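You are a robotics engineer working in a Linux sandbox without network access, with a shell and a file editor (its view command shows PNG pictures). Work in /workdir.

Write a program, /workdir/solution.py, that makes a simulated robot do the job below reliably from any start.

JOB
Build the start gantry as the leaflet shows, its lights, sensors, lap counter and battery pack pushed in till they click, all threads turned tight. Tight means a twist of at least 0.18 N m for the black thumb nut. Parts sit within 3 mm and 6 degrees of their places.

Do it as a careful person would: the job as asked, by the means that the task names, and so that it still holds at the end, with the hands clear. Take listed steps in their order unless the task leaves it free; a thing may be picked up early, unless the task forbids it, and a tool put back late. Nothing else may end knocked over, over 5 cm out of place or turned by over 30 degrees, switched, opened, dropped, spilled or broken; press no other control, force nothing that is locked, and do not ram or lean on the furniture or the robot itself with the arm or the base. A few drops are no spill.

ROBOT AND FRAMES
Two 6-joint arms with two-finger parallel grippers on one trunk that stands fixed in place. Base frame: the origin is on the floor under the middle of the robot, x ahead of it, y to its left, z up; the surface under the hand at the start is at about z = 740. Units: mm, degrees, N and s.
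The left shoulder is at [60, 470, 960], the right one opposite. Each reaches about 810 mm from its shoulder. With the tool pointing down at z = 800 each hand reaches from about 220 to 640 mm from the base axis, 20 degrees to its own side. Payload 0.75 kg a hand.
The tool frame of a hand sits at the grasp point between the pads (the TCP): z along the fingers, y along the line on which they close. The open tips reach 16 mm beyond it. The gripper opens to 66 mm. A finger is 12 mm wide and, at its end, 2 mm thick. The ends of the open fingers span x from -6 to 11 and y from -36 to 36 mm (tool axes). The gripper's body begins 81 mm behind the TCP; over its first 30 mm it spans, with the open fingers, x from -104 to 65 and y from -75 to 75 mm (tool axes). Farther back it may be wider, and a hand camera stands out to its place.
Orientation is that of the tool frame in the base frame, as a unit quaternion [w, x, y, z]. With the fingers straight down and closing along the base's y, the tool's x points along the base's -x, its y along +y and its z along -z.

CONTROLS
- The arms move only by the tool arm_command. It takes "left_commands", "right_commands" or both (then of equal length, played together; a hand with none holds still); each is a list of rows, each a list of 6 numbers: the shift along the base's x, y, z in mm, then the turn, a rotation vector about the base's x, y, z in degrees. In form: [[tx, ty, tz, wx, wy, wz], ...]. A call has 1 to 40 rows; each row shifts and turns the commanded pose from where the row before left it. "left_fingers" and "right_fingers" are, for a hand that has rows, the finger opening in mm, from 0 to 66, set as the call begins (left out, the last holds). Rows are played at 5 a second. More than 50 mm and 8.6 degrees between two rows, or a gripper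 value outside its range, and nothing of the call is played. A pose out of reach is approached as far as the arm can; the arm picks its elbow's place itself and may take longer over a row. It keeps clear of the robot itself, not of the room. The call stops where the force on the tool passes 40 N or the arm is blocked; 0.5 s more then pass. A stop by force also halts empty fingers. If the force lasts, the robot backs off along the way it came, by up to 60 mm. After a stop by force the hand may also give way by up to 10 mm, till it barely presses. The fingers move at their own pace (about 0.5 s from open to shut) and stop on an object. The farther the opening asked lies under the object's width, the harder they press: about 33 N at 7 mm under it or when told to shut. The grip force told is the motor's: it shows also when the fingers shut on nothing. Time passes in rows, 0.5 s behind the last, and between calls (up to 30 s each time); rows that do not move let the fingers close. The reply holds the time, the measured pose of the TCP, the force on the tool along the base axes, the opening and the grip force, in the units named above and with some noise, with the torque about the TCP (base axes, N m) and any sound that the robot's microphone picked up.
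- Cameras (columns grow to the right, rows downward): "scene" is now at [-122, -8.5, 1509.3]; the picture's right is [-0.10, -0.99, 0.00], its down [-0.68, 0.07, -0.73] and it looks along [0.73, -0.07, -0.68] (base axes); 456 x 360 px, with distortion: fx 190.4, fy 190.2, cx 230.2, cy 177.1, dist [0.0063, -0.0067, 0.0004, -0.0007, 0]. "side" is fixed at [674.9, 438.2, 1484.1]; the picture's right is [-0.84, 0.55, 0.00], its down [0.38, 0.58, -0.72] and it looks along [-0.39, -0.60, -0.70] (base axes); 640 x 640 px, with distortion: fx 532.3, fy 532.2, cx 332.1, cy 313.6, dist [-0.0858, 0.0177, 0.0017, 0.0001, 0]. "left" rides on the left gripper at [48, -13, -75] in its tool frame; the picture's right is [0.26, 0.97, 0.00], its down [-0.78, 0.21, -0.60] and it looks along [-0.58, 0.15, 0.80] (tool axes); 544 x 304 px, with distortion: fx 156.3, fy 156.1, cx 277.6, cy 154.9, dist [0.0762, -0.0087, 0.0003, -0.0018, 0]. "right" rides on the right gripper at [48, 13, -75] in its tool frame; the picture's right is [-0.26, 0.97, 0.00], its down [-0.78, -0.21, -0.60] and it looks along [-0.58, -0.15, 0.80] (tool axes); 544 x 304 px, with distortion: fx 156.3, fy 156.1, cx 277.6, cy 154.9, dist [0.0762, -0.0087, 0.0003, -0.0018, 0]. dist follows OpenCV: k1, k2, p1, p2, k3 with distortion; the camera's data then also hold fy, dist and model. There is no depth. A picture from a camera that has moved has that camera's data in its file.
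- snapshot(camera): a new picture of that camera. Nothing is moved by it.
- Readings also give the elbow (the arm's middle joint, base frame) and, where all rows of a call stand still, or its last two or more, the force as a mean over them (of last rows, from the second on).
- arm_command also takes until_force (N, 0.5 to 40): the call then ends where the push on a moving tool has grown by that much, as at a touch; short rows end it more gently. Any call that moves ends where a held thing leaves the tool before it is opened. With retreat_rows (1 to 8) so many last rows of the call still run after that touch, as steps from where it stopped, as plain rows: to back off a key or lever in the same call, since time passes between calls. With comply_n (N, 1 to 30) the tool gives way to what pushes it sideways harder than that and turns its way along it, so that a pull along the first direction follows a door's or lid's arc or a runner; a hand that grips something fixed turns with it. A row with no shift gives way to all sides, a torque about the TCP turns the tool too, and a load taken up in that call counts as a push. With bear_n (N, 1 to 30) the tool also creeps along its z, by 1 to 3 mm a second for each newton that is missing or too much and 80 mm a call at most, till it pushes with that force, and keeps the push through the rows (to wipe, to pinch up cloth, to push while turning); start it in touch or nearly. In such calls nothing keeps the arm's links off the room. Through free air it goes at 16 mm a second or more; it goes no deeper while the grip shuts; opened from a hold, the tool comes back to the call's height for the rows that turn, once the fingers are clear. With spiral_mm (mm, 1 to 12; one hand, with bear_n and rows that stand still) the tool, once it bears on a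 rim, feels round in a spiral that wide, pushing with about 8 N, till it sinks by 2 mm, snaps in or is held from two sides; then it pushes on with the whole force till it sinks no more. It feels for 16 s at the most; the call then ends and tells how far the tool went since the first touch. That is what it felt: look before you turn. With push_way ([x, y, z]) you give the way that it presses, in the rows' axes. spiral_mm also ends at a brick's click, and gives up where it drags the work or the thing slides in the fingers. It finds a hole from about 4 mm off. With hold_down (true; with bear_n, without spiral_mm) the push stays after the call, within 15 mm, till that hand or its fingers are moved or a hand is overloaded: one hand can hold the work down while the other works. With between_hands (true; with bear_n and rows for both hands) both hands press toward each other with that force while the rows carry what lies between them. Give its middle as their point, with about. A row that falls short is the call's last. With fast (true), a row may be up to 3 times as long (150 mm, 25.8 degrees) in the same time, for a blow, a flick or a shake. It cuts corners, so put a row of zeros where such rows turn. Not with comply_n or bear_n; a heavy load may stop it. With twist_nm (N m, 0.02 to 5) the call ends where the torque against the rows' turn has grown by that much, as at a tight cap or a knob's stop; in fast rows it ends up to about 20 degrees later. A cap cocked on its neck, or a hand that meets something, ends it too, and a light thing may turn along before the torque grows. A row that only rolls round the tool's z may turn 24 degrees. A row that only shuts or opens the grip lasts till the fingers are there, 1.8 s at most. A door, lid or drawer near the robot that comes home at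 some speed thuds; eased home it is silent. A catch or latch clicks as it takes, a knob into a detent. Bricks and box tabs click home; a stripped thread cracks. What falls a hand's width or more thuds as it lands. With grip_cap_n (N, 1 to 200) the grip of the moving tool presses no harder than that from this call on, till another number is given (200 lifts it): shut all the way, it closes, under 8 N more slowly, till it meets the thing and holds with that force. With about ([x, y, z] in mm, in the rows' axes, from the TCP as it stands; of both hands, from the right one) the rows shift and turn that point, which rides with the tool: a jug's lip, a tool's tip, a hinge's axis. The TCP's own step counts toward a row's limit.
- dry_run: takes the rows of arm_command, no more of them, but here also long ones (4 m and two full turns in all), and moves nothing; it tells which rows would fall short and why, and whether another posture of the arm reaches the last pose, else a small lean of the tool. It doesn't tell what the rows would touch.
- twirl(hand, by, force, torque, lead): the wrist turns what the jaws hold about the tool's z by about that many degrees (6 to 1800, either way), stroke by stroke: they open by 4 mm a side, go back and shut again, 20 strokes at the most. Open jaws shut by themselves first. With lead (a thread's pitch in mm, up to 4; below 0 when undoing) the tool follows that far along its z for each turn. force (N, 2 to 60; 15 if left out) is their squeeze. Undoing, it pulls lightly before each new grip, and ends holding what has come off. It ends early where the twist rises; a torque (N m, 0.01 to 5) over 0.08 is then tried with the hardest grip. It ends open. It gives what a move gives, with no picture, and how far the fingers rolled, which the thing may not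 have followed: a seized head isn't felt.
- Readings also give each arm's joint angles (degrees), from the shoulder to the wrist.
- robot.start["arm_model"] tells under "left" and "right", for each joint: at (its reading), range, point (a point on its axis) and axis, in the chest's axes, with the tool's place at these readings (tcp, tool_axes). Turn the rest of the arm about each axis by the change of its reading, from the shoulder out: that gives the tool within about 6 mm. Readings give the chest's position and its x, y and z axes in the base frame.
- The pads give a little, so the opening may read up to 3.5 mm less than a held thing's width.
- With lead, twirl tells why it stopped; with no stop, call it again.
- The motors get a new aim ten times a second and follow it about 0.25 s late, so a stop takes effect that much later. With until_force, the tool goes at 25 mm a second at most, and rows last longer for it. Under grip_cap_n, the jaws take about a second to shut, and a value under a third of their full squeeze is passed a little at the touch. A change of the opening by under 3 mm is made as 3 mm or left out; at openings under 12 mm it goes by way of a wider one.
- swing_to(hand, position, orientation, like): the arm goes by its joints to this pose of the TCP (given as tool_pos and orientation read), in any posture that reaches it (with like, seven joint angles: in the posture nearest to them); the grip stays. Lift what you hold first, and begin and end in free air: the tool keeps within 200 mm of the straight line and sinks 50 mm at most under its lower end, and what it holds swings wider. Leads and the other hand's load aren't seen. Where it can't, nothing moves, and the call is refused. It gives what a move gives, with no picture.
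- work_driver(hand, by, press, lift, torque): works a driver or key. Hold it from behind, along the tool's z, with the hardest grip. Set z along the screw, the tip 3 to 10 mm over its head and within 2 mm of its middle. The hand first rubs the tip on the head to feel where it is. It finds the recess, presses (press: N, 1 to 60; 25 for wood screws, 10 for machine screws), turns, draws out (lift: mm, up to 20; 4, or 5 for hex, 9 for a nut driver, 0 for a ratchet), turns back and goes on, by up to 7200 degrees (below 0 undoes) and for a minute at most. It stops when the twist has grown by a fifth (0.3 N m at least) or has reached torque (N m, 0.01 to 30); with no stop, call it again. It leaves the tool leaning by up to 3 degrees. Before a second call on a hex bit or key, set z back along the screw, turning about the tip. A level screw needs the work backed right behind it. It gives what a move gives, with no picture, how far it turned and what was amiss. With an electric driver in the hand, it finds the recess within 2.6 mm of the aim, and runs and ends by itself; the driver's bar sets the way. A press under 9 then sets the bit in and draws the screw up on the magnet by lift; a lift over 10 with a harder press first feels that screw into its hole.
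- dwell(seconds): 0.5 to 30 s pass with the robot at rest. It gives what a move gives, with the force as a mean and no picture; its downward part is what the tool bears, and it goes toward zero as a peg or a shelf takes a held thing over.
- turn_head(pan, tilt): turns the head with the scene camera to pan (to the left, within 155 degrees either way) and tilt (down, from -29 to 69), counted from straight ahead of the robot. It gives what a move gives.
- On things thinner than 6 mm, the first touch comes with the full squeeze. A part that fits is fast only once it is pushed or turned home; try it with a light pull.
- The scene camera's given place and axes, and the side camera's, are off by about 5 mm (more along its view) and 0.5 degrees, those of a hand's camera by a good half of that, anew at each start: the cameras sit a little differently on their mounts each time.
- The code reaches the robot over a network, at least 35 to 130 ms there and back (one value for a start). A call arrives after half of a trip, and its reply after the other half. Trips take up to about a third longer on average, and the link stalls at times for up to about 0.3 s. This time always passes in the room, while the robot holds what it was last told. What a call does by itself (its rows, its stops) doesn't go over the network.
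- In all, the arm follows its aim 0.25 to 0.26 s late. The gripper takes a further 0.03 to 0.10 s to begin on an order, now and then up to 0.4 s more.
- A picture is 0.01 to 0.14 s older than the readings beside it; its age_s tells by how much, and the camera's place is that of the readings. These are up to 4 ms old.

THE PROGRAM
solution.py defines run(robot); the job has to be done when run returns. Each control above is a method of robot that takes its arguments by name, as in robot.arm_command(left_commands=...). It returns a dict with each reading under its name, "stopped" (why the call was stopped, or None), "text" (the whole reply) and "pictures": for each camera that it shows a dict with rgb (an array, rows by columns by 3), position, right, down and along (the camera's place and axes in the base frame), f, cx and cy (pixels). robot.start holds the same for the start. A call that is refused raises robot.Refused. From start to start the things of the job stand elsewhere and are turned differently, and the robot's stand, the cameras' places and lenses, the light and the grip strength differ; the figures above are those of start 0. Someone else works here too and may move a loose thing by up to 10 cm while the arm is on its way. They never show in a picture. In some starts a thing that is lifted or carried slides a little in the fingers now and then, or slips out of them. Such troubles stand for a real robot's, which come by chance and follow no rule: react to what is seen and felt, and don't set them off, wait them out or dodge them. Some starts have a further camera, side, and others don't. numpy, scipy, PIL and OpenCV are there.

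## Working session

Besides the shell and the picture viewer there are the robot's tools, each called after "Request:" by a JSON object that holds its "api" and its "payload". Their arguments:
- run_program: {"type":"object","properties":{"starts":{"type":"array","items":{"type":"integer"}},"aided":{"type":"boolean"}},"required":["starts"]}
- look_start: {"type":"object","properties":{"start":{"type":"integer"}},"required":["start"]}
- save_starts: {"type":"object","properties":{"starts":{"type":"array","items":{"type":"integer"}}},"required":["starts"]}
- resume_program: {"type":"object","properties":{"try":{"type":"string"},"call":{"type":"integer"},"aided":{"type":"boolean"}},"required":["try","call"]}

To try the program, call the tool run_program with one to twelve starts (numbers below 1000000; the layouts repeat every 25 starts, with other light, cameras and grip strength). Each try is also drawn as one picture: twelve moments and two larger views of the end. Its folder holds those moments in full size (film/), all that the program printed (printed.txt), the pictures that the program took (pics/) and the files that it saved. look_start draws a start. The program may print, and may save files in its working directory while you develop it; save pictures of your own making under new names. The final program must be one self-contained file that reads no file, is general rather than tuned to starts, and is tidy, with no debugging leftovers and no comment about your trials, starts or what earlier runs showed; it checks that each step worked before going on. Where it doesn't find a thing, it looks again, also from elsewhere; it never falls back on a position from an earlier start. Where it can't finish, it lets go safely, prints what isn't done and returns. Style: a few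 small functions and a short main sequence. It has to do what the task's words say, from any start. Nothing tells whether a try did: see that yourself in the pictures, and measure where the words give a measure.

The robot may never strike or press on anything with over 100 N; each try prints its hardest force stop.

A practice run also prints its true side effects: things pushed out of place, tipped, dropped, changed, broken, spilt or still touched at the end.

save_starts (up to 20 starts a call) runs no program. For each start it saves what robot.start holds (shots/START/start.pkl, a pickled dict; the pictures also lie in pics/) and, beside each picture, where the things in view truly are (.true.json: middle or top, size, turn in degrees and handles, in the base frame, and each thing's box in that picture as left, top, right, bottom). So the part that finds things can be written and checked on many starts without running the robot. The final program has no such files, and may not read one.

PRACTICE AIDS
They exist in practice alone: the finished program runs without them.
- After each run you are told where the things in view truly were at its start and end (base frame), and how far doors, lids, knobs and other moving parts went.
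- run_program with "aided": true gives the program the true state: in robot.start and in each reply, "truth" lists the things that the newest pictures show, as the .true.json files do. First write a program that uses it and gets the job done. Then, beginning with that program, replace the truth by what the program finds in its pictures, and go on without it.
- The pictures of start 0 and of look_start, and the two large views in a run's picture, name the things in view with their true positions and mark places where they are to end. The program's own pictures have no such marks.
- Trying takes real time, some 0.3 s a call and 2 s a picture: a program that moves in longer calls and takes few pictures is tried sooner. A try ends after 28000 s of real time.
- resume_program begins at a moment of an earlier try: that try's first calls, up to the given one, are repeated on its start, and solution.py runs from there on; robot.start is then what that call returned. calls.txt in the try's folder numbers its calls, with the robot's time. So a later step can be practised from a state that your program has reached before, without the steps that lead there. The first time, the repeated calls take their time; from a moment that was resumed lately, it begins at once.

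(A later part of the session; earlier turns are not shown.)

```bash
cd /workdir/dev; cat src/a_geom.py src/b_shapes.py src/c_models.py
```

```text
import cv2
import numpy as np
from scipy.optimize import least_squares
from scipy.spatial import ConvexHull
from scipy.spatial.transform import Rotation

# ---------------------------------------------------------------- geometry
# A pose is a 4x4 matrix, or a stack of them; lengths are in mm and angles in degrees.

X, Y, Z = np.eye(3)


def unit(v):
    return np.asarray(v, float) / (np.linalg.norm(v, axis=-1, keepdims=True) + 1e-12)


def rot(vector):
    return Rotation.from_rotvec(np.array(vector, float), degrees=True).as_matrix()


def grid(*ranges):
    return np.stack(np.meshgrid(*ranges, indexing='ij'), -1).astype(float)


def rotvec(R):
    return Rotation.from_matrix(np.array(R[..., :3, :3])).as_rotvec(degrees=True)


def angle(a, b):
    return float(np.degrees(np.arccos(np.clip(unit(a) @ unit(b), -1, 1))))


def wrap(a, period=360.0):
    return (a + period / 2) % period - period / 2


def heading(v):
    return float(np.degrees(np.arctan2(v[1], v[0])))


def level(azimuth):
    return rot(azimuth * Z) @ X


def align(a, b):
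    """The shortest turn that takes direction a to direction b."""
    return rot(unit(np.cross(a, b) + 1e-6 * Y) * angle(a, b))


def pose(p=(0, 0, 0), R=np.eye(3)):
    T = np.zeros(np.broadcast_shapes(np.shape(p)[:-1], np.shape(R)[:-2]) + (4, 4))
    T[..., :3, :3], T[..., :3, 3], T[..., 3, 3] = R, p, 1
    return T


def inv(T):
    return np.linalg.inv(T)


def apply(T, points):
    return np.asarray(points) @ T[..., :3, :3].swapaxes(-1, -2) + (T[:, None, :3, 3] if T.ndim > 2 else T[:3, 3])


def shifted(T, shift):
    return pose(T[..., :3, 3] + shift, T[..., :3, :3])


def nudged(T, step):
    """T shifted by step[:3] and turned by step[3:] about its own origin, in the outer axes."""
    return pose(T[..., :3, 3] + step[..., :3], rot(step[..., 3:]) @ T[..., :3, :3])


def difference(A, B):
    """The step that nudges B onto A."""
    return np.concatenate([A[..., :3, 3] - B[..., :3, 3], rotvec(A[..., :3, :3] @ B[..., :3, :3].swapaxes(-1, -2))], -1)


# ---------------------------------------------------------------- shapes
# Every thing is a list of convex solids of one colour each.

# name: typical red, green and blue; hue and its tolerance; the ranges of saturation and of brightness
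COLOURS = dict(table=((118, 148, 118), 120, 40, (0.11, 0.42), (45, 400)),
               mirror=((105, 125, 105), 0, 200, (-1, 2), (-99, 400)),
               plate=((82, 82, 82), 0, 200, (-1, 0.17), (50, 135)),
               white=((215, 213, 195), 20, 200, (-1, 0.17), (140, 400)),
               steel=((165, 160, 145), 45, 55, (-1, 0.3), (75, 400)),
               black=((32, 32, 32), 0, 200, (-1, 0.45), (-99, 72)),
               pit=((35, 32, 28), 0, 200, (-1, 2), (-99, 85)),
               hand=((25, 25, 22), 0, 200, (-1, 2), (-99, 50)),
               red=((165, 42, 33), 2, 12, (0.45, 2), (35, 400)),
               orange=((205, 105, 35), 23, 9, (0.62, 2), (50, 400)),
               wood=((150, 115, 68), 35, 10, (0.33, 0.7), (40, 400)),
               yellow=((200, 165, 35), 48, 10, (0.5, 2), (50, 400)),
               olive=((65, 68, 46), 72, 26, (0.17, 0.5), (30, 130)),
               green=((38, 135, 58), 133, 25, (0.46, 2), (30, 400)),
               blue=((42, 80, 150), 218, 22, (0.35, 2), (35, 400)),
               purple=((85, 42, 115), 275, 30, (0.28, 2), (25, 400)))
CODE = {name: i for i, name in enumerate(COLOURS)}
PALETTE = np.array([entry[0] for entry in COLOURS.values()], float)


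class Solid:
    """A convex body. With `face` it is a print on a surface that looks that way."""

    def __init__(self, points, colour, face=None, traced=True):
        points = np.asarray(points, float)
        if face is not None:
            points = np.vstack([points, points - 0.02 * np.asarray(face)])
        hull = ConvexHull(points)
        planes = hull.equations
        self.points, self.colour, self.flat = points[hull.vertices], CODE[colour], face is not None
        self.planes = planes[np.unique(planes.round(4) + 0.0, axis=0, return_index=True)[1]]
        self.middle = (points.min(0) + points.max(0)) / 2
        self.radius = np.linalg.norm(points - self.middle, axis=1).max()
        self.half, self.round = points.max(0) - self.middle, len(points) > 40
        self.facets = np.concatenate([points[hull.simplices], planes[:, None, :3]], 1)
        self.edges = []
        for i, neighbours in enumerate(hull.neighbors if traced else []):
            for k, j in enumerate(neighbours):
                n, m = planes[i, :3], planes[j, :3]
                if i < j and n @ m < 0.9999 and (face is None or max(n @ face, m @ face) > 0.99):
                    ends = points[np.delete(hull.simplices[i], k)]
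                    self.edges.append(np.vstack([ends, n, m] if face is None else [ends, face, face]))

    def height(self, points):
        """About how far points lie outside the solid."""
        return (points @ self.planes[:, :3].T + self.planes[:, 3]).max(-1)

    def distance(self, points):
        """How far points lie outside the box or the upright cylinder round the solid."""
        offsets = np.abs(points - self.middle)
        if self.round:
            offsets[:, :2] = np.hypot(offsets[:, :1], offsets[:, 1:2]) * [1, 0] - [0, 1e3]
        offsets -= self.half
        return np.linalg.norm(np.maximum(offsets, 0), axis=1) + np.minimum(offsets.max(1), 0)

    def entry(self, origin, rays):
        """How far each unit ray goes till it enters the solid."""
        slope = rays @ self.planes[:, :3].T
        t = -(self.planes[:, :3] @ origin + self.planes[:, 3]) / np.where(slope == 0, 1e-12, slope)
        first, last = np.where(slope < 0, t, 0).max(1), np.where(slope >= 0, t, np.inf).min(1)
        return np.where((first <= last) & (last > 0), first, np.inf)


class Shape:
    def __init__(self, *solids, dots=500):
        self.solids = solids
        self.edges = np.array([e for s in solids for e in s.edges]).reshape(-1, 4, 3)
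        self.owner = np.array([i for i, s in enumerate(solids) for _ in s.edges], int)
        self.points = np.vstack([s.points for s in solids])
        self.middle = (self.points.min(0) + self.points.max(0)) / 2
        self.radius = np.linalg.norm(self.points - self.middle, axis=1).max()
        self.scatter(dots)

    def scatter(self, count):
        """Spread dots evenly over the outer surface, each with its normal and colour."""
        a, b, c, normals = np.vstack([s.facets for s in self.solids]).transpose(1, 0, 2)
        owners = np.array([i for i, s in enumerate(self.solids) for _ in s.facets])
        areas = np.linalg.norm(np.cross(b - a, c - a), axis=1) / 2
        self.dot_area, k = areas.sum() / count, np.arange(count) + 0.5
        i = np.searchsorted(np.cumsum(areas), k * self.dot_area)
        u, v = np.sqrt((np.cumsum(areas)[i] - k * self.dot_area) / areas[i])[:, None], (k * 0.618034 % 1)[:, None]
        dots = a[i] + u * ((b - a)[i] + v * (c - b)[i])
        lifted = dots + np.multiply.outer([0.05, 0.1, 0.15, 0.2], normals[i]) - 0.01 * normals[i]
        bare = np.all([(s.height(lifted) > 0).all(0) | (owners[i] == j) for j, s in enumerate(self.solids)], 0)
        self.dots, self.normals = dots[bare], normals[i][bare]
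        self.colours = np.array([s.colour for s in self.solids])[owners[i][bare]]


def box(xs, ys, zs, colour, **options):
    return Solid([(x, y, z) for x in np.atleast_1d(xs) for y in np.atleast_1d(ys) for z in np.atleast_1d(zs)],
                 colour, **options)


def lathe(profile, colour, x=0.0, y=0.0, **options):
    turns = np.radians(np.arange(7.5, 360, 15))
    return Solid([(x + 1.005 * r * np.cos(a), y + 1.005 * r * np.sin(a), z) for r, z in profile for a in turns],
                 colour, **options)


def span(middle, width):
    return middle - width / 2, middle + width / 2


# ---------------------------------------------------------------- the things
# A thing's frame lies at the middle of its foot, with the axes that it has in the finished gantry.

TABLE, PLATE = 740.0, 6.0


def socket(x, y, outer, inner, top, colour):
    (a, b), (c, d), (e, f), (g, h) = span(x, outer[0]), span(y, outer[1]), span(x, inner[0]), span(y, inner[1])
    return [box(xs, ys, (PLATE, top), colour)
            for xs, ys in [((a, e), (c, d)), ((f, b), (c, d)), ((e, f), (c, g)), ((e, f), (h, d))]]


def base_shape(squares):
    solids = [box(span(0, 110), span(0, 350), (0, PLATE), 'plate'),
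              box((9.5, 39.5), span(0, 239), PLATE + 0.2, 'black' if squares else 'mirror', face=Z)]
    solids += [box(span(14.5 + 10 * i, 10), span(9.955 * (11.5 - j), 9.955), PLATE + 0.25, 'white', face=Z)
               for i in range(3) for j in range(24) if squares and (i + j) % 2 == 0]
    solids += [box((-54.3, 2.3), span(y, 3.2), PLATE + 0.1, 'white', face=Z) for y in (-108, 0, 108)]
    solids += [] if squares else [box(span(0, 140), span(0, 380), 0, 'table', face=Z)]
    solids += socket(-33, 137, (22.7, 54), (8, 33), 16.5, 'black')
    solids += socket(-33, -148, (26.3, 35.3), (18.3, 27.3), 21.8, 'black')
    for y in (-150, 150):
        solids += socket(25, y, (33.1, 33.1), (22.8, 22.8), 25.6, 'red')
    return Shape(*solids, dots=1200)


def post_shape():
    groove = box(11.05, span(0, 3.8), (24, 78), 'pit', face=X)
    return Shape(box(span(0, 22), span(0, 22), (0, 80), 'mirror'), box(span(0, 22), span(0, 22), 80.05, 'steel', face=Z),
                 lathe([(3, 80), (3, 106)], 'steel'),
                 *[Solid(groove.points @ rot(a * Z).T, 'pit', face=level(a)) for a in (0, 90, 180, 270)], dots=900)


def beam_shape():
    rings = [(88, 'blue', 12.3, 6.3), (40, 'red', 9.4, 3.2), (0, 'yellow', 9.4, 3.2), (-40, 'green', 9.4, 3.2),
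             (-88, 'blue', 12.3, 6.3)]
    return Shape(box(span(0, 32), span(0, 332), (0, 16), 'white'),
                 *[lathe([(outer, 16.05)], colour, y=y, face=Z) for y, colour, outer, _ in rings],
                 *[lathe([(inner, 16.1)], 'pit', y=y, face=Z) for y, _, _, inner in rings],
                 *[lathe([(3.3, 16.1)], 'pit', y=y, face=Z) for y in (-150, 150)], dots=1500)


def light_shape(colour):
    dome = [(11, 22)] + [(11 * np.cos(a), 36 + 8 * np.sin(a)) for a in np.radians([0, 20, 40, 60, 78])]
    return Shape(lathe([(1.2, 0), (3, 3), (3, 13)], 'steel'), lathe([(12, 13), (12, 22)], 'black'), lathe(dome, colour))


def finger_shape(side):
    tip = [(-0.2, 0, 16.1), (-0.2, 1.2, 16.1), (10.1, 0, 16), (10.1, 1.2, 16), (21.1, 4.4, -36), (21.1, 21.2, -36),
           (-23.9, 6, -55), (-23.9, 20, -55)]
    root = [(x, y, z) for x, z in [(21.1, -36), (25, -45), (30, -50), (32.5, -56), (30, -62), (-8, -62), (-8, -55)]
            for y in (7, 24)]
    return Shape(Solid(np.multiply(tip, [1, side, 1]), 'hand'), Solid(np.multiply(root, [1, side, 1]), 'hand', traced=False))


BASE, BLURRED_BASE, POST, BEAM = base_shape(True), base_shape(False), post_shape(), beam_shape()
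LIGHTS = {colour: light_shape(colour) for colour in ('red', 'yellow', 'green')}
NUT = Shape(lathe([(8, 0), (8, 4.5)], 'black'), lathe([(13, 4.5), (13, 14.5)], 'black'))
SENSOR = Shape(lathe([(4.5, 0), (6, 1.5), (6, 22)], 'black'), lathe([(10, 22), (10, 35), (9, 37.2), (7, 38)], 'blue'))
COUNTER = Shape(box(span(0, 8), span(0, 32), (0, 10), 'black'), box(span(0, 18), span(0, 54), (10, 46), 'orange'),
                box(-9.05, span(0, 46), (17, 41), 'olive', face=-X))
BATTERY = Shape(box(span(0, 17.5), span(0, 26.5), (0, 48), 'purple'), box(-8.8, span(0, 23), (18.5, 45), 'yellow', face=-X))
HOLDER = Shape(box((-78, 21), span(0, 138), (0, 24), 'wood'), box((21, 77), span(0, 138), (0, 4), 'wood'),
               box(span(54, 20), span(25, 46), (4, 16), 'wood'), box(span(54, 9), span(25, 34), 16.05, 'pit', face=Z),
               *[lathe([(4.2, 24.05)], 'pit', -54, y, face=Z) for y in (-45.5, 0, 45.5)],
               *[lathe([(6.7, 24.05)], 'pit', -4, y, face=Z) for y in (-26, 26)])
EASEL = pose(R=rot(27 * Y))
LEAFLET = Shape(*[box((0, 3), (y, y + 105), (z, z + 99), 'white') for y in range(-210, 210, 105) for z in (0, 99, 198)])
FINGERS = {side: finger_shape(side) for side in (-1, 1)}


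class Sort:
    """What the parts of one kind share.

    colour is the one to look for; fold is the symmetry about z; rests are the directions that may point up, each with
    the cost of setting the part down so; holds are (point, closing axis, width) for the fingers.
    """

    def __init__(self, name, count, shape, colour, fold, rests, holds):
        self.name, self.count, self.shape, self.colour = name, count, shape, CODE[colour]
        self.spins = pose(R=rot(np.outer(np.arange(fold) * 360 / fold, Z)))
        self.rests, self.holds = rests, holds


NEVER = np.inf
BEAMS = Sort('beam', 1, BEAM, 'yellow', 1, [(Z, 0)], [((0, 0, 10), X, 32)])
COUNTERS = Sort('lap counter', 1, COUNTER, 'orange', 1, [(X, 0), (-X, 0), (Y, 1), (-Y, 1), (-Z, 0.5), (Z, 2.5)],
                [((0, 0, 30), Y, 54), ((0, 0, 32), X, 18), ((0, 14, 30), X, 18), ((0, -14, 30), X, 18), ((0, 0, 23), Z, 46)])
BATTERIES = Sort('battery pack', 1, BATTERY, 'purple', 1, [(X, 0), (-X, 0), (Y, 0.2), (-Y, 0.2), (Z, 0.7), (-Z, 0.7)],
                 [((0, 0, 24), Y, 26.5), ((0, 0, 35), Y, 26.5), ((0, 0, 33), X, 17.5), ((0, 0, 24), Z, 48)])
LAMPS = [Sort(colour + ' light', 1, shape, colour, 24, [(rot(4 * Y) @ X, 0.5), (Z, NEVER)], [((0, 0, 30), Y, 22), ((0, 0, 22), Z, 44)])
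         for colour, shape in LIGHTS.items()]
SENSORS = Sort('lane sensor', 2, SENSOR, 'blue', 24, [(X, 0.5), (-Z, NEVER), (Z, NEVER)], [((0, 0, 31), Y, 20), ((0, 0, 19), Z, 38)])
POSTS = Sort('post', 2, POST, 'steel', 4, [(Z, 0), (X, 0)], [((0, 0, 64), Y, 22)])
NUTS = Sort('thumb nut', 2, NUT, 'black', 24, [(Z, 0), (-Z, 0)], [((0, 0, 9.5), Y, 26)])
SORTS = [BEAMS, COUNTERS, BATTERIES, *LAMPS, SENSORS, POSTS, NUTS]
```

```bash
cd /workdir/dev; cat src/d_vision.py src/e_arm.py
```

```text
# ---------------------------------------------------------------- pictures and fitting

GAMMA = 1.35


class View:
    """A picture with its lens and the pose of its camera."""

    def __init__(self, picture, camera=None):
        self.rgb = np.asarray(picture['rgb'], np.float32)
        self.focal = np.array([picture['f'], picture.get('fy', picture['f'])])
        self.centre = np.array([picture['cx'], picture['cy']])
        self.lens = np.array(picture.get('dist', np.zeros(5)), float)
        axes = np.column_stack([picture['right'], picture['down'], picture['along']])
        self.given = pose(picture['position'], Rotation.from_matrix(axes).as_matrix())
        self.camera = self.given if camera is None else camera
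        self.size = np.array(self.rgb.shape[1::-1])

    def pixels(self, points):
        """Pixels of points given in the camera's frame."""
        depth = np.maximum(points[..., 2], 1e-3)
        x, y = points[..., 0] / depth, points[..., 1] / depth
        k1, k2, p1, p2, k3 = self.lens
        r2 = np.minimum(x * x + y * y, 5.0)
        gain = 1 + r2 * (k1 + r2 * (k2 + r2 * k3))
        bent = [x * gain + 2 * p1 * x * y + p2 * (r2 + 2 * np.minimum(x * x, 5)),
                y * gain + 2 * p2 * x * y + p1 * (r2 + 2 * np.minimum(y * y, 5))]
        return np.where(points[..., 2:] > 1, np.stack(bent, -1) * self.focal + self.centre, -1e4)

    def project(self, points):
        return self.pixels(apply(inv(self.camera), points))

    def rays(self, pixels):
        """Unit rays through pixels, in the camera's frame."""
        goal = (np.asarray(pixels, float) - self.centre) / self.focal
        flat = goal.copy()
        for _ in range(8):
            ahead = np.concatenate([flat, np.ones_like(flat[..., :1])], -1)
            flat += 0.85 * (goal - (self.pixels(10 * ahead) - self.centre) / self.focal)
        return unit(np.concatenate([flat, np.ones_like(flat[..., :1])], -1))

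    def on_plane(self, pixels, z):
        rays = self.rays(pixels) @ self.camera[:3, :3].T
        return self.camera[:3, 3] + rays * (z - self.camera[2, 3]) / np.minimum(rays[..., 2:], -1e-3)

    def inside(self, pixels, margin=2):
        return ((pixels >= margin) & (pixels <= self.size - 1 - margin)).all(-1)

    def sample(self, pixels, image=None):
        grid = pixels.astype(np.float32)
        return cv2.remap(self.rgb if image is None else image, grid[..., 0], grid[..., 1], cv2.INTER_CUBIC,
                         borderMode=cv2.BORDER_REPLICATE)

    def balance(self, table):
        """Take out the colour cast, so that the points `table` have the table's colour, and class the pixels."""
        pixels = self.project(table)
        seen = self.sample(pixels[self.inside(pixels)][None])[0]
        seen = seen[(seen[:, 1] > 1.04 * np.maximum(seen[:, 0], seen[:, 2])) & (seen[:, 1] > 60)]
        if len(seen) > 10:
            self.rgb *= (PALETTE[CODE['table']] / np.median(seen, 0)).astype(np.float32)
        hue, saturation, brightness = cv2.split(cv2.cvtColor(cv2.GaussianBlur(self.rgb, (0, 0), 0.6), cv2.COLOR_RGB2HSV))

        def within(values, low, high, softness):
            return np.clip(np.minimum(values - low, high - values) / softness + 0.5, 0, 1)

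        pale = within(saturation, -1, 0.135, 0.04)
        self.likeness = np.array([200 * np.maximum(within(wrap(hue - middle), -width, width, 6), pale)
                                  * within(saturation, *rich, 0.08) * within(brightness, *bright, 24) - 100
                                  for _, middle, width, rich, bright in COLOURS.values()], np.int8)
        self.likeness[CODE['mirror']] = np.maximum(np.minimum(self.likeness[CODE['table']], 0), self.likeness[CODE['steel']]) // 3
        backdrop = self.likeness[[CODE['table'], CODE['wood']]].max(0).clip(0) * (brightness > 60)
        self.likeness[CODE['red']:] = np.maximum(self.likeness[CODE['red']:], -25 - 0.75 * backdrop)
        self.explain([])

    def explain(self, things):
        """Rate each pixel for each colour from -100 to 100; with 0 where known things hide it or account for it."""
        self.evidence = self.likeness.copy()
        for shape, T in things:
            masks = {}
            for solid in shape.solids:
                pixels = self.pixels(apply(T, solid.points))
                if (pixels > -1e4).all():
                    mask = masks.setdefault(solid.colour, np.zeros(self.rgb.shape[:2], np.uint8))
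                    cv2.fillConvexPoly(mask, cv2.convexHull(pixels.round().astype(np.int32)), 1)
            for colour, mask in masks.items():
                mask = cv2.dilate(mask, np.ones((3, 3), np.uint8))
                for image in self.evidence[:CODE['red']] if colour < CODE['red'] else self.evidence[colour:colour + 1]:
                    image[(mask > 0) & (image > 0)] = 0
                if colour == CODE['hand']:
                    self.evidence[:, mask > 0] = 0


def match(shape, poses, views, stride=1):
    """For each pose: the evidence for the shape's colours where it would appear, and how much of it was seen."""
    score, seen = np.zeros((2, len(poses)))
    for view in views:
        T = (inv(view.camera) @ poses).astype(np.float32)
        points = apply(T, np.float32(shape.dots[::stride]))
        facing = -np.einsum('nmk,nmk->nm', np.float32(shape.normals[::stride]) @ T[:, :3, :3].swapaxes(1, 2), points)
        n, m = np.nonzero(facing > 0)
        points = points[n, m]
        pixels = view.pixels(points)
        areas = stride * shape.dot_area * view.focal[0] ** 2 * facing[n, m] / np.linalg.norm(points, axis=1) ** 3
        u, v = np.clip(pixels + 0.5, 0, view.size - 1).astype(int).T
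        values = 0.01 * view.evidence[shape.colours[stride * m], v, u] * view.inside(pixels, 0)
        score += np.bincount(n, areas * values, len(poses))
        seen += np.bincount(n, areas * np.abs(values), len(poses))
    return score, seen


def climb(shape, poses, views, spread, rounds=9, brood=24):
    """Improve each pose by random steps about the shape's middle, of shrinking size. Returns the best first."""
    centre, rng = pose(shape.middle), np.random.default_rng(0)
    poses = poses @ centre
    for size in np.geomspace(1, 0.15, rounds):
        steps = rng.normal(size=(len(poses), brood, 6)) * size * np.asarray(spread)
        steps[:, 0] = 0
        trials = nudged(np.repeat(poses, brood, 0), steps.reshape(-1, 6))
        scores = match(shape, trials @ inv(centre), views)[0].reshape(-1, brood)
        poses = trials.reshape(-1, brood, 4, 4)[np.arange(len(poses)), scores.argmax(1)]
    return poses[np.argsort(-scores.max(1))] @ inv(centre)


def cast(things, rays):
    """For camera rays and (shape, pose in the camera's frame) pairs: depth, thing, solid and colour hit first."""
    depth = np.full(len(rays), np.inf)
    hit = np.tile([-1, -1, CODE['table']], (len(rays), 1))
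    for i, (shape, T) in enumerate(things):
        origin, local = inv(T)[:3, 3], rays @ T[:3, :3]

        def passing(body, among):
            offset = body.middle - origin
            return among[offset @ offset - (local[among] @ offset) ** 2 < body.radius ** 2]

        near = passing(shape, np.arange(len(rays)))
        for j, solid in enumerate(shape.solids if len(near) else []):
            index = passing(solid, near)
            t = solid.entry(origin, local[index])
            nearer = t < depth[index]
            depth[index[nearer]], hit[index[nearer]] = t[nearer], (i, j, solid.colour)
    return depth, hit[:, 0], hit[:, 1], hit[:, 2]


def outline(view, things, which, spacing):
    """Visible points on the colour edges of things[which]: model points, pixels, normals and colour steps."""
    shape, T = things[which]
    a, b, n, m = shape.edges.transpose(1, 0, 2)
    sight = inv(T)[:3, 3] - a
    front, other = (n * sight).sum(1) > 0, (m * sight).sum(1) > 0
    sharp = ((n * m).sum(1) < 0.6) | (n == m).all(1)
    shown = (front != other) | (front & sharp)
    a, b, owner = a[shown], b[shown], shape.owner[shown]
    ends = apply(T, a), apply(T, b)
    length = np.linalg.norm(unit(ends[0]) - unit(ends[1]), axis=1) * view.focal[0]
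    marks = np.arange(spacing / 2, length.sum(), spacing)
    i = np.searchsorted(np.cumsum(length), marks)
    points = b[i] + (a - b)[i] * ((np.cumsum(length)[i] - marks) / length[i])[:, None]
    seen = apply(T, points)
    pixels = view.pixels(seen)
    normals = unit(view.pixels(apply(T, points + 0.05 * unit(b - a)[i])) - pixels) @ [[0, 1], [-1, 0]]
    good = view.inside(pixels, 3)
    points, seen, pixels, normals, owner = points[good], seen[good], pixels[good], normals[good], owner[i][good]
    sides = [cast(things, view.rays(pixels + s * normals)) for s in (-1.0, 1.0)]
    own = [(thing == which) & (solid == owner) for _, thing, solid, _ in sides]
    hidden = [~o & (s[0] < np.linalg.norm(seen, axis=1) - 3) & ((s[1] != which) | (s[3] == CODE['hand']))
              for o, s in zip(own, sides)]
    steps = PALETTE[sides[1][3]] - PALETTE[sides[0][3]]
    good = (own[0] != own[1]) & ~hidden[0] & ~hidden[1] & (np.linalg.norm(steps, axis=1) > 40)
    return points[good], pixels[good], normals[good], steps[good]


def find_edges(view, pixels, normals, steps, reach):
    """Along each normal, the three places most like the expected colour step, and how like it they are."""
    s = np.arange(-reach - 1.0, reach + 1.01, 0.5)
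    lines = pixels[:, None] + s[:, None] * normals[:, None]
    aside = 0.7 * normals[:, None, ::-1] * [1, -1]
    profile = (view.sample(lines - aside) + view.sample(lines) + view.sample(lines + aside)) / 3
    mean = np.maximum(profile.mean(1, keepdims=True), 25)
    profile = mean * (np.maximum(profile, 0) / mean) ** GAMMA / GAMMA
    change = profile[:, 2:] - profile[:, :-2]
    rise = (change * unit(steps)[:, None]).sum(2)
    likeness = np.clip(rise / (np.linalg.norm(change, axis=2) + 1), 0, 1) ** 3
    strength = np.minimum(rise / (0.2 * np.linalg.norm(steps, axis=1, keepdims=True)), 1 + rise / 300) * likeness
    before, here, after = rise[:, :-2], rise[:, 1:-1], rise[:, 2:]
    strength = np.where((here >= before) & (here > after) & (here > 5), strength[:, 1:-1], 0)
    places = s[2:-2] + 0.25 * (before - after) / np.minimum(before - 2 * here + after, -1e-6)
    best = np.argsort(-strength, axis=1)[:, :3]
    return np.take_along_axis(places, best, 1), np.take_along_axis(strength, best, 1)


def fit_edges(views, arrange, fitted, spread, reaches=(6, 3, 2), spacing=2.5, noise=0.7):
    """Find the parameters x (prior: 0 +- spread) for which the things' edges lie on the pictures' edges.

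    arrange(x) gives, for each view, (shape, pose in the camera's frame) pairs; `fitted` says which are traced.
    Returns x, its covariance, and for each traced thing the number of edge points and the share that agree.
    """
    spread = np.asarray(spread, float)
    x, information = np.zeros(len(spread)), np.diag(spread ** -2.0)
    counts = np.zeros((len(fitted), 2))
    for reach in reaches:
        scenes, data = arrange(x), []
        for v, view in enumerate(views):
            for k, which in enumerate(fitted):
                points, pixels, normals, steps = outline(view, scenes[v], which, spacing)
                if len(points):
                    data.append((v, k, points, pixels, normals, *find_edges(view, pixels, normals, steps, reach)))
        if not data:
            break

        def offsets(x):
            scenes = arrange(x)
            return np.concatenate([((views[v].pixels(apply(scenes[v][fitted[k]][1], points)) - pixels) * normals).sum(1)
                                   for v, k, points, pixels, normals, *_ in data])

        places, strengths = (np.vstack([d[i] for d in data]) for i in (5, 6))
        start, origin = x.copy(), offsets(x)
        J = np.column_stack([(offsets(x + 0.01 * s * e) - origin) / (0.01 * s) for s, e in zip(spread, np.eye(len(x)))])
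        for width in np.r_[np.geomspace(reach, 0.7, 8), 0.7, 0.7]:
            misses = places - (origin + J @ (x - start))[:, None]
            weights = strengths / (1 + (misses / width) ** 2) ** 2
            best = np.arange(len(misses)), weights.argmax(1)
            miss, weight = misses[best], weights[best] / noise ** 2
            information = J.T @ (J * weight[:, None]) + np.diag(spread ** -2.0)
            x = x + np.linalg.solve(information, J.T @ (weight * miss) - x / spread ** 2)
        agree = (np.abs(miss) < 0.9) & (strengths[best] > 0.25)
        owner = np.concatenate([np.full(len(d[2]), d[1]) for d in data])
        counts = np.array([[(owner == k).sum(), agree[owner == k].sum() / max((owner == k).sum(), 1)]
                           for k in range(len(fitted))])
    return x, np.linalg.inv(information), counts


# ---------------------------------------------------------------- kinematics
# These functions take and give stacks of joint angles and poses.

SIDES = dict(left=-1.0, right=1.0)
UPPER_ARM, FOREARM, HAND_LENGTH = np.array([59.6, 0, 300]), 300.0, 199.75
LOWEST, HIGHEST = np.array([[-150, -95, 22, -166, 16, -166], [150, 64, 168, 166, 119, 166]])


def shoulder(side):
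    return np.array([60, -470 * side, 960])


def chain(side, q):
    """The tool's poses, and a point on and the direction of each joint's axis."""
    frames, axes = [np.eye(3)], []
    for angles, axis in zip(np.atleast_2d(q).T, (side * Z, Y, Y, side * Z, Y, side * Z)):
        frames.append(frames[-1] @ rot(np.outer(angles, axis)))
        axes.append(frames[-1] @ axis)
    elbow = shoulder(side) + frames[2] @ UPPER_ARM
    wrist, root = elbow + FOREARM * frames[3] @ Z, shoulder(side) + 0 * elbow
    tool = pose(wrist + HAND_LENGTH * frames[6] @ Z, frames[6])
    return tool, np.stack([root, root, elbow, wrist, wrist, wrist], 1), np.stack(axes, 1)


def unchain(side, T):
    """Joint angles for the tool's poses; NaN where they are out of reach."""
    x, y, z = (T[:, :3, 3] - HAND_LENGTH * T[:, :3, 2] - shoulder(side)).T
    upper, crook = np.linalg.norm(UPPER_ARM), np.arctan2(UPPER_ARM[0], UPPER_ARM[2])
    cosine = (x * x + y * y + z * z - upper ** 2 - FOREARM ** 2) / (2 * upper * FOREARM)
    bend = np.arccos(np.clip(cosine, -1, 1))
    lift = np.arctan2(np.hypot(x, y), z) - np.arctan2(FOREARM * np.sin(bend), upper + FOREARM * np.cos(bend))
    waist = np.arctan2(y, x)
    M = (rot(np.outer(np.degrees(waist), Z)) @ rot(np.outer(np.degrees(lift + bend), Y))).transpose(0, 2, 1) @ T[:, :3, :3]
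    q = np.column_stack([side * waist, lift - crook, bend + crook, side * np.arctan2(M[:, 1, 2], M[:, 0, 2]),
                         np.arccos(np.clip(M[:, 2, 2], -1, 1)), side * np.arctan2(M[:, 2, 1], -M[:, 2, 0])])
    return np.where(cosine[:, None] < 1, np.degrees(q), np.nan)


def jacobian(side, q, point):
    """The shift of a point that rides with the tool, and the tool's turn, for a degree of each joint."""
    _, origins, axes = chain(side, q)
    return np.vstack([np.radians(np.cross(axes[0], point - origins[0])).T, axes[0].T])


def gravity(side, q):
    """The moment of the arm's own weight on each joint, in N m."""
    tool, origins, axes = chain(side, q)
    links = [((origins[:, 0] + origins[:, 2]) / 2, 2), ((origins[:, 2] + origins[:, 3]) / 2, 3),
             (tool[:, :3] @ [-10, 0, -130, 1], 6)]
    return sum((axes * np.cross(middle[:, None] - origins, -0.0078 * Z)).sum(2) * (np.arange(6) < borne_by)
               for middle, borne_by in links)


# ---------------------------------------------------------------- the arms

MOUNTS = dict(left=pose([48.2, -12.7, -74.6], rot([-31.13, -23.98, 72.42])),
              right=pose([48.2, 12.7, -74.6], rot([-25.67, -33.36, 100.78])))
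DROOP = np.array([0.3, 0.157, 0.118, 1.0, 0.44, 1.0])  # degrees that a joint sinks under its command for each N m
PLAY = np.array([0.1, 0.18, 0.2, 0.05, 0.07, 0.05])    # degrees that a command leads before the joint's friction yields
GRIND = np.array([0, 0.08, 0.05, 0, 0.17, 0])          # and more of them for each N m
GIVE = np.array([0.7, 0.28, 0.2, 1.2, 0.4, 4.0])       # degrees that a joint gives way for each N m of a push


class Flaws:
    """How an arm differs from its readings: joint zeros, sag, the place of its foot and its camera's seat."""

    SPREAD = np.r_[1.2, 0.7, 0.7, 3, 3, 3, 0.01, 0.1, 0.15, 0.7, 0.7, 0.7, 14, 12, 4, 2, 2, 4, 0.3, 0.3, 0.3]

    def __init__(self, name, values=np.zeros(21)):
        self.side, self.values = SIDES[name], values
        self.zeros, self.sag, self.foot = values[:6], values[6:12], values[12:15]
        self.mount = MOUNTS[name] @ pose(values[15:18], rot(values[18:]))

    def tools(self, q):
        return pose(self.foot) @ chain(self.side, q + self.zeros + self.sag * gravity(self.side, q))[0]

    def joints(self, tools):
        q = unchain(self.side, pose(-self.foot) @ tools.reshape(-1, 4, 4)) - self.zeros
        return q - self.sag * gravity(self.side, np.nan_to_num(q))


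class Arm:
    """One arm. `aim` is its commanded pose where that is known, `grip` the pose of the held part in the tool's frame."""

    def __init__(self, world, name):
        self.world, self.robot, self.name, self.side = world, world.robot, name, SIDES[name]
        self.flaws, self.aim, self.held, self.grip = Flaws(name), None, None, None
        self.way, self.trim, self.clicks = 0, 0, 0
        self.read(self.robot.start)

    def read(self, reply):
        """Take in a reply; the tool's pose refines the coarsely rounded joint angles."""
        q = np.delete(np.array(reply[self.name + '_joint angles'], float), 2)
        turn = Rotation.from_quat(np.roll(reply[self.name + '_orientation'], -1)).as_matrix()
        told, weights = pose(reply[self.name + '_tool_pos'], turn), np.repeat([0.4, 0.7], 3)
        J = jacobian(self.side, q, told[:3, 3]) * weights[:, None]
        self.q = q + np.linalg.solve(J.T @ J + np.eye(6), J.T @ (weights * difference(told, chain(self.side, q)[0][0])))
        self.width, self.force = reply[self.name + '_grip_width'], np.array(reply[self.name + '_force'])
        self.moment = np.array(reply[self.name + '_moment'])
        self.clicks += 'click' in reply['text']
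        return reply

    @property
    def tool(self):
        return self.flaws.tools(self.q[None])[0]

    def command(self, rows, **options):
        reply = self.read(self.robot.arm_command(**{self.name + '_commands': np.asarray(rows).tolist()}, **options))
        if reply['stopped']:
            self.aim = None
            raise Trouble(reply['stopped'])
        return reply

    def fingers(self, opening, rows=3):
        if self.aim is None:
            self.anchor()
        self.command(np.zeros((rows, 6)), **{self.name + '_fingers': float(np.clip(opening, 0, 66))})

    def eased(self, q, way=0):
        """The commands that bring the joints to q as they move that way, or let them hang there at rest."""
        moments = gravity(self.side, q)
        return q - DROOP * moments + way * (PLAY + GRIND * np.abs(moments))

    def anchor(self):
        """Make the commanded pose known again, as is needed at the start and after a stop."""
        aim = chain(self.side, self.eased(self.q))[0][0]
        turn = np.roll(Rotation.from_matrix(aim[:3, :3]).as_quat(), 1)
        self.read(self.robot.swing_to(hand=self.name, position=aim[:3, 3].tolist(), orientation=turn.tolist()))
        self.aim = aim

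    def play(self, commands, **options):
        """Send joint commands as rows, split where they are too long."""
        if self.aim is None:
            self.anchor()
        aims = [self.aim]
        for goal in chain(self.side, commands)[0]:
            step = difference(goal, aims[-1])
            parts = int(max(np.linalg.norm(step[:3]) / 45, np.linalg.norm(step[3:]) / 8.4)) + 1
            aims += list(nudged(aims[-1], np.outer(np.arange(1, parts + 1) / parts, step)))
        for first in range(0, len(aims) - 1, 40):
            batch = np.array(aims[first:first + 41])
            self.command(difference(batch[1:], batch[:-1]), **options)
            self.aim = batch[-1]

    def follow(self, path, **options):
        """Move through joint angles, each joint's command leading by its play."""
        steps = np.diff(np.vstack([self.q, path]), axis=0)
        commands = self.eased(path, np.where(np.abs(steps) > 0.02, np.sign(steps), 0))
        self.play(np.vstack([commands, commands[-1]]), **options)

    def between(self, start, goal, pace=1.0):
        """Joint angles from start to goal in steps that fit into rows, slowing down at the end."""
        tools = chain(self.side, np.linspace(start, goal, 21))[0]
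        steps = difference(tools[1:], tools[:-1]).reshape(-1, 2, 3)
        count = int(20 * (np.linalg.norm(steps, axis=2) / [32, 6]).max() / pace) + 1
        shares = np.r_[np.arange(1, count), count - 0.3, count] / count
        return start + np.outer(shares, goal - start)
```

```bash
cd /workdir/dev; cat src/f_world.py src/g_look.py
```

```text
# ---------------------------------------------------------------- the workplace and the room in it

class Trouble(Exception):
    """Something did not go as planned: what it was, and maybe the tool's pose that is not to be tried again."""


class Lost(Trouble):
    """A thing is not where it was thought to be."""


class Thing:
    """A shape at a pose, None while unknown. A part has a sort too, and a seat on the base once it is put there."""

    def __init__(self, shape, T=None, sort=None):
        self.shape, self.T, self.sort, self.seat = shape, T, sort, None


class World:
    def __init__(self, robot):
        self.robot = robot
        self.arms = [Arm(self, name) for name in SIDES]
        self.base, self.holder, self.leaflet = Thing(BASE), Thing(HOLDER), Thing(LEAFLET)
        self.parts = [Thing(sort.shape, sort=sort) for sort in SORTS for _ in range(sort.count)]
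        self.room, self.bounds, self.failures = [], None, []

    def things(self, *skipped):
        """The shapes and poses of all that is known to be on the table."""
        skipped += tuple(arm.held for arm in self.arms)
        return [(thing.shape, thing.T) for thing in [self.base, self.holder, self.leaflet] + self.parts
                if thing.T is not None and thing not in skipped]

    def obstacles(self, *skipped):
        """The things and the room; while parts are missing, also all the space in which they may be."""
        missing = [part.sort for part in self.parts if part.T is None]
        return self.things(*skipped) + self.room + [(UNKNOWN, pose((TABLE + (106 if POSTS in missing else 45)) * Z))] * bool(missing)

    def move_base(self, T):
        """Note where the base is, level on the table, with all that is built on it."""
        self.base.T = pose([*T[:2, 3], TABLE], rot(heading(T[:3, 0]) * Z))
        for part in self.parts:
            if part.seat is not None:
                part.T = self.base.T @ part.seat


def hand_balls():
    """Balls that fill the hand, with a margin: x, y, z, radius, and the share of the opening that is added to y."""
    balls = [(53, 0, -85, 24, 0), (30, 0, -92, 16, 0), (-4, 0, -120, 36, 0), (0, 0, -160, 48, 0), (0, 0, -200, 48, 0)]
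    balls += [(x, y, -92, 19, 0) for x in (-9, 4) for y in np.linspace(-61, 61, 7)]
    for back in (1, 5, 10, 16, 23, 31, 40, 50, 61, 72):
        radius = min(0.8 + 0.19 * back, 11)
        balls += [(x, side * (min(1.4 + 0.4 * back, 27) - radius), 16 - back, radius + 0.05 * back, side / 2)
                  for x in np.linspace(radius - 0.2 - back / 3, 10.1 + 0.25 * back - radius, 3) for side in (-1, 1)]
    return np.array(balls + [(-50, 0, -128, 26, 0), (-78, 0, -122, 34, 0), (-92, 0, -114, 32, 0)])


HAND = hand_balls()
UNKNOWN = Shape(box((0, 1500), (-1500, 1500), (-500, 0), 'table'), dots=20)
TRUNK = Shape(box((-400, 182), (-700, 700), (700, 840), 'black'),
              *[lathe([(r, 800), (r, top)], 'black', 60, y) for y in (-470, 470) for r, top in [(100, 870), (65, 1000)]])


def hand_at(tools, openings):
    """The middles of the hand's balls."""
    return apply(tools, HAND[:, :3]) + (np.reshape(openings, (-1, 1)) * HAND[:, 4])[..., None] * tools[:, None, :3, 1]


def pinch(gaps, margin):
    """The cost of leaving so little room: 0 with the margin, 1 at a touch and steeply more beyond."""
    return np.clip(1 - gaps / margin, 0, 1) ** 2 + 4 * np.maximum(-gaps, 0)


def crowding(balls, radii, things, margin):
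    """For each set of balls, the cost of how near it comes to the things."""
    cost, reach = np.zeros(len(balls)), radii + margin
    low, high = (balls - reach[:, None]).min(1), (balls + reach[:, None]).max(1)
    for shape, T in things:
        corners = apply(T, shape.points)
        sets = np.flatnonzero(((high > corners.min(0)) & (low < corners.max(0))).all(1))
        n, m = np.nonzero(balls[sets, :, 2] - reach < corners[:, 2].max())
        local = apply(inv(T), balls[sets[n], m])
        near = (np.abs(local - shape.middle) < np.ptp(shape.points, axis=0) / 2 + reach[m, None]).all(1)
        if near.any():
            gaps = np.min([s.distance(local[near]) for s in shape.solids if not s.flat], 0) - radii[m[near]]
            least = np.full(len(balls), np.inf)
            np.minimum.at(least, sets[n[near]], gaps)
            cost += pinch(least, margin)
    return cost


def strain(q):
    """The cost of joint angles near their limits; infinite beyond them."""
    room = np.nan_to_num(np.minimum(q - LOWEST, HIGHEST - q), nan=-1)
    return np.where(room.min(1) > 0, 2 * (np.clip(1 - room / [20, 15, 25, 20, 20, 15], 0, 1) ** 2).sum(1), np.inf)


def risk(arm, q, openings, things, margin, laden=False):
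    """The cost of how near the arm (if laden, with its part) comes to the things and the robot itself at these angles."""
    tools = arm.flaws.tools(q)
    hand, joints = hand_at(tools, openings), chain(arm.side, q)[1] + arm.flaws.foot
    forearm = joints[:, 3:4] + np.linspace(0.1, 1, 9)[:, None] * (joints[:, 2:3] - joints[:, 3:4])
    folded = (np.linalg.norm(hand[:, -2:, None] - forearm[:, None, :3], axis=3) - HAND[-2:, 3:4]).min((1, 2)) - 24
    things = things + [(TRUNK, pose(arm.flaws.foot))]
    cost = crowding(np.hstack([hand, forearm]), np.r_[HAND[:, 3], [38] * 9], things, margin) + pinch(folded, 5)
    if laden:
        dots = arm.held.shape.dots[::len(arm.held.shape.dots) // 80]
        cost += crowding(apply(tools @ arm.grip, dots), np.zeros(len(dots)), things, margin)
    return cost


# ---------------------------------------------------------------- moving about

DOWN = np.diag([-1.0, 1, -1])
BLOCKED = 8.0  # a cost that is too high to take


def aimed(azimuth, lean, roll=0.0):
    """The tool pointing down, leaned so that it points toward the azimuth, and rolled."""
    return rot(np.multiply.outer(azimuth, Z)) @ rot(np.multiply.outer(lean, -Y)) @ DOWN @ rot(np.multiply.outer(roll, Z))


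def ladder(arm, q):
    """Joint angles for the same tool pose and for higher ones, drawn in toward the shoulder."""
    tool = arm.flaws.tools(q[None])[0]
    inward = unit((shoulder(arm.side) - tool[:3, 3]) * [1, 1, 0])
    rungs = arm.flaws.joints(shifted(tool, np.array([45 * Z, 100 * Z + 15 * inward, 170 * Z + 50 * inward])))
    return [q, *rungs[np.isfinite(strain(rungs))]]


def travel(arm, tool):
    """Take the tool to a pose by the shortest of several ways that keeps clear of everything."""
    goal, things = arm.flaws.joints(tool)[0], arm.world.obstacles()
    if np.isinf(strain(goal[None])[0]):
        raise Trouble('a place is out of reach')

    def toll(a, b):
        path = arm.between(a, b, 0.7)
        costs = risk(arm, path, arm.width, things, 22, arm.held)
        return 0.1 * len(path) + costs.sum() + 1000 * (costs.max() > 2 * BLOCKED) if a is not b else 0

    rises, falls = ladder(arm, arm.q), ladder(arm, goal)
    up, down = [toll(rises[0], q) for q in rises], [toll(q, falls[0]) for q in falls]
    cost, i, j = min((up[i] + toll(a, b) + down[j], i, j) for i, a in enumerate(rises) for j, b in enumerate(falls))
    if cost > 1000 and risk(arm, arm.q[None], arm.width, things, 22, arm.held)[0] < 2 * BLOCKED:
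        raise Trouble('there is no free way')
    for q in [rises[i]] * (i > 0) + [falls[j]] * (j > 0) + [goal]:
        arm.follow(arm.between(arm.q, q, 0.6 if arm.held else 1.0))


def glide(arm, tool, stride=12.0):
    """Take the tool to a pose in a straight line."""
    step = difference(tool, arm.tool)
    count = int(max(np.linalg.norm(step[:3]) / stride, np.linalg.norm(step[3:]) / 4)) + 1
    path = arm.flaws.joints(nudged(arm.tool, np.outer(np.arange(1, count + 1) / count, step)))
    path = path[np.isfinite(path).all(1)]
    if len(path):
        arm.follow(np.clip(path, LOWEST - 3, HIGHEST + 3))


def park(arm):
    """Take the arm out of the other's way, unless it is there."""
    tool = pose([270, -470 * arm.side, 1000], aimed(0, 0))
    if np.linalg.norm(difference(tool, arm.tool)) > 30:
        travel(arm, tool)


def take_turn(arm):
    for other in arm.world.arms:
        if other is not arm:
            park(other)


# ---------------------------------------------------------------- looking

def look(arm):
    """A picture from the hand's camera, with the fingers marked as hiding what lies behind them."""
    arm.read(arm.robot.dwell(seconds=0.5))
    view = View(arm.robot.snapshot(camera=arm.name)['pictures'][arm.name], arm.tool @ arm.flaws.mount)
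    view.balance(grid(*np.linspace(*arm.world.bounds, 80).T[:2], TABLE).reshape(-1, 3))
    view.fingers = [(FINGERS[s], inv(arm.flaws.mount) @ pose(s * (arm.width + 1) / 2 * Y)) for s in (-1, 1)]
    view.explain(view.fingers)
    return view


def seen_by(view, things):
    return [(shape, inv(view.camera) @ T) for shape, T in things]


def viewpoint(arm, target, distance, elevation=70, earlier=()):
    """A tool pose that shows the target from about that far and high, but not from where earlier views saw it."""
    turns = aimed(*grid(np.arange(0, 360, 30), [0, 20, 40, 60], np.arange(-150, 181, 30)).reshape(-1, 3).T)
    tools = pose(target - turns @ apply(arm.flaws.mount, distance * unit([0, -0.15, 1])), turns)
    q, lines = arm.flaws.joints(tools), unit((tools @ arm.flaws.mount)[:, :3, 3] - target)
    cost = strain(q) + np.nan_to_num(np.abs(q - arm.q)).max(1) / 120 + ((np.degrees(np.arcsin(lines[:, 2])) - elevation) / 20) ** 2
    for view in earlier:
        cost += 4 * np.exp((lines @ unit(view.camera[:3, 3] - target) - 1) / 0.12)
    best = np.argsort(cost)[:min(150, np.isfinite(cost).sum())]
    if not len(best):
        return np.inf, None
    hidden = cast([(shape, pose(-target - 20 * Z) @ T) for shape, T in arm.world.things()], lines[best])[0]
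    cost = cost[best] + 3 * risk(arm, q[best], 66, arm.world.obstacles(), 20) + 3 * ((hidden > 25) & (hidden < distance))
    return cost.min(), tools[best[cost.argmin()]]


def look_at(world, target, distance, elevation=70, earlier=(), arms=None):
    """A picture of the target by the arm that is best placed for it, or None."""
    arms = arms or world.arms
    choices = [viewpoint(arm, target, distance, elevation, earlier) for arm in arms]
    costs = [cost + np.linalg.norm(target - arm.tool[:3, 3]) / 400 for arm, (cost, _) in zip(arms, choices)]
    best = int(np.argmin(costs))
    if costs[best] > 2 * BLOCKED:
        return None
    take_turn(arms[best])
    if arms[best].width < 60:
        arms[best].fingers(66, 1)
    travel(arms[best], choices[best][1])
    return look(arms[best])


def patch_sizes(mask):
    _, labels, stats, _ = cv2.connectedComponentsWithStats(cv2.morphologyEx(np.uint8(mask), cv2.MORPH_OPEN, np.ones((3, 3))))
    return stats[labels, cv2.CC_STAT_AREA] * (labels > 0)


def overview(world):
    """Find the table, the base, the holder and the leaflet roughly with the head's camera."""
    world.robot.turn_head(pan=-5, tilt=48)
    view = View(world.robot.snapshot(camera='scene')['pictures']['scene'])
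    plane = grid(np.arange(150, 950, 5), np.arange(-850, 650, 5), TABLE)[:, :, 0]
    view.balance(plane[20:90:3, 80:230:3].reshape(-1, 3))
    pixels = view.project(plane)
    red, green, blue = cv2.split(view.sample(pixels))
    low, high = world.bounds = np.percentile(plane[patch_sizes((green > 1.17 * red) & (green > 1.1 * blue)) > 500], [0.2, 99.8], 0)
    on_table = ((plane >= low) & (plane <= high)).all(-1)
    poses = pose(plane[::3, ::3][on_table[::3, ::3]])
    for thing, shape in [(world.base, BLURRED_BASE), (world.holder, HOLDER)]:
        thing.T = climb(shape, poses[np.argsort(-match(shape, poses, [view])[0])[:3]], [view], [8, 8, 0, 0, 0, 2], 12)[0]
    view.explain(seen_by(view, [(BASE, world.base.T)]))
    sizes = patch_sizes(on_table & (view.sample(pixels, np.float32(view.evidence[CODE['white']])) > 0))
    paper = plane[sizes > sizes.max() / 8]
    paper = paper[(paper[:, 0] > world.base.T[0, 3]) & (paper[:, 0] < plane[sizes == sizes.max()][:, 0].min() + 50)]
    world.leaflet.T = pose([np.percentile(paper[:, 0], 6), (paper[:, 1].min() + paper[:, 1].max()) / 2, TABLE]) @ EASEL
    walls = box((high[0], 1500), (-1500, 1500), (0, 2000), 'white'), box((-500, 1500), (-1500, low[1]), (0, 2000), 'white')
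    world.room = [(Shape(solid, dots=20), pose()) for solid in [*walls, box((0, 1500), (-1500, 1500), (0, TABLE), 'table')]]


# ---------------------------------------------------------------- calibration

# place from the base's middle (y toward the arm's own side), azimuth, lean and roll
STATIONS = [((-60, 60, 155), 30, 15, 0), ((-40, 110, 145), -10, 25, -35), ((-70, 20, 140), 75, 20, 50),
            ((-90, 40, 155), 0, 55, 0), ((-20, 90, 140), 40, 5, -60), ((-50, 70, 140), 60, 30, 160)]


def sight_base(arm, view, doubt):
    """The camera's pose as the base in the picture gives it, and a matrix that weighs its errors; None if unclear."""
    base, camera = arm.world.base.T, view.camera
    if doubt:
        values = arm.flaws.values + doubt * np.random.default_rng(0).normal(size=(250, 21)) * Flaws.SPREAD
        cameras = np.array([f.tools(arm.q[None])[0] @ f.mount for f in [Flaws(arm.name, v) for v in values]])
        poses = camera @ inv(cameras) @ base
        poses = poses[np.argsort(-match(BLURRED_BASE, poses, [view])[0])[:5]]
        camera = base @ inv(climb(BLURRED_BASE, poses, [view], [8, 8, 8, 2, 2, 3], 12, 20)[0]) @ camera
    x, covariance, counts = fit_edges([view], lambda x: [[(BASE, inv(nudged(camera, x)) @ base)] + view.fingers], [0],
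                                      [8, 8, 8, 4, 4, 4], (6, 4, 2, 2), 3)
    if counts[0, 0] > 120 and counts[0, 1] > 0.65:
        return nudged(camera, x), np.linalg.cholesky(inv(covariance + np.diag(np.repeat([0.15, 0.04], 3) ** 2))).T


def fit_flaws(name, sightings):
    q, cameras, weights = map(np.array, zip(*sightings))

    def misfit(x):
        flaws = Flaws(name, x * Flaws.SPREAD)
        return np.r_[(weights @ difference(flaws.tools(q) @ flaws.mount, cameras)[..., None]).ravel(), x]

    return Flaws(name, least_squares(misfit, np.zeros(21), loss='soft_l1', f_scale=2).x * Flaws.SPREAD)


def calibrate(arm):
    """Learn the arm's flaws from pictures of the base in several postures."""
    take_turn(arm)
    sightings = []
    for count, (place, azimuth, lean, roll) in enumerate(STATIONS * 2):
        if count >= len(STATIONS) == len(sightings):
            break
        place = arm.world.base.T[:3, 3] + np.multiply(place, [1, -arm.side, 1])
        places = place + np.outer(np.arange(0, 150, 15), unit((shoulder(arm.side) - place) * [1, 1, 0]))
        tools = pose(places, aimed(arm.side * azimuth, lean, arm.side * roll))
        q = arm.flaws.joints(tools)
        costs = strain(q) + risk(arm, np.nan_to_num(q), 66, arm.world.obstacles(), 25) + 0.2 * np.arange(len(q))
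        if costs.min() < BLOCKED:
            travel(arm, tools[costs.argmin()])
            sighting = sight_base(arm, look(arm), [1, 0.5, 0.3, 0][min(len(sightings), 3)])
            if sighting:
                sightings.append((arm.q, *sighting))
                arm.flaws = fit_flaws(arm.name, sightings)
    if len(sightings) < 4:
        raise Trouble(f'the {arm.name} hand does not see the base well enough')


def survey(world, earlier):
    """Pictures of the whole table from the hands, from other sides than the earlier ones."""
    low, high = world.bounds
    targets = grid(np.arange(max(low[0], 200) + 70, high[0] - 100, 150), np.linspace(high[1] - 100, low[1] + 120, 6), TABLE)
    targets = targets[:, :, 0].swapaxes(0, 1)
    targets[1::2] = targets[1::2, ::-1].copy()
    views = []
    for target in targets.reshape(-1, 3):
        behind, aside, _ = apply(inv(world.leaflet.T), target)
        if behind < 0 or abs(aside) > 210:
            views.append(look_at(world, target, 250, 70, earlier))
    return [view for view in views if view]
```

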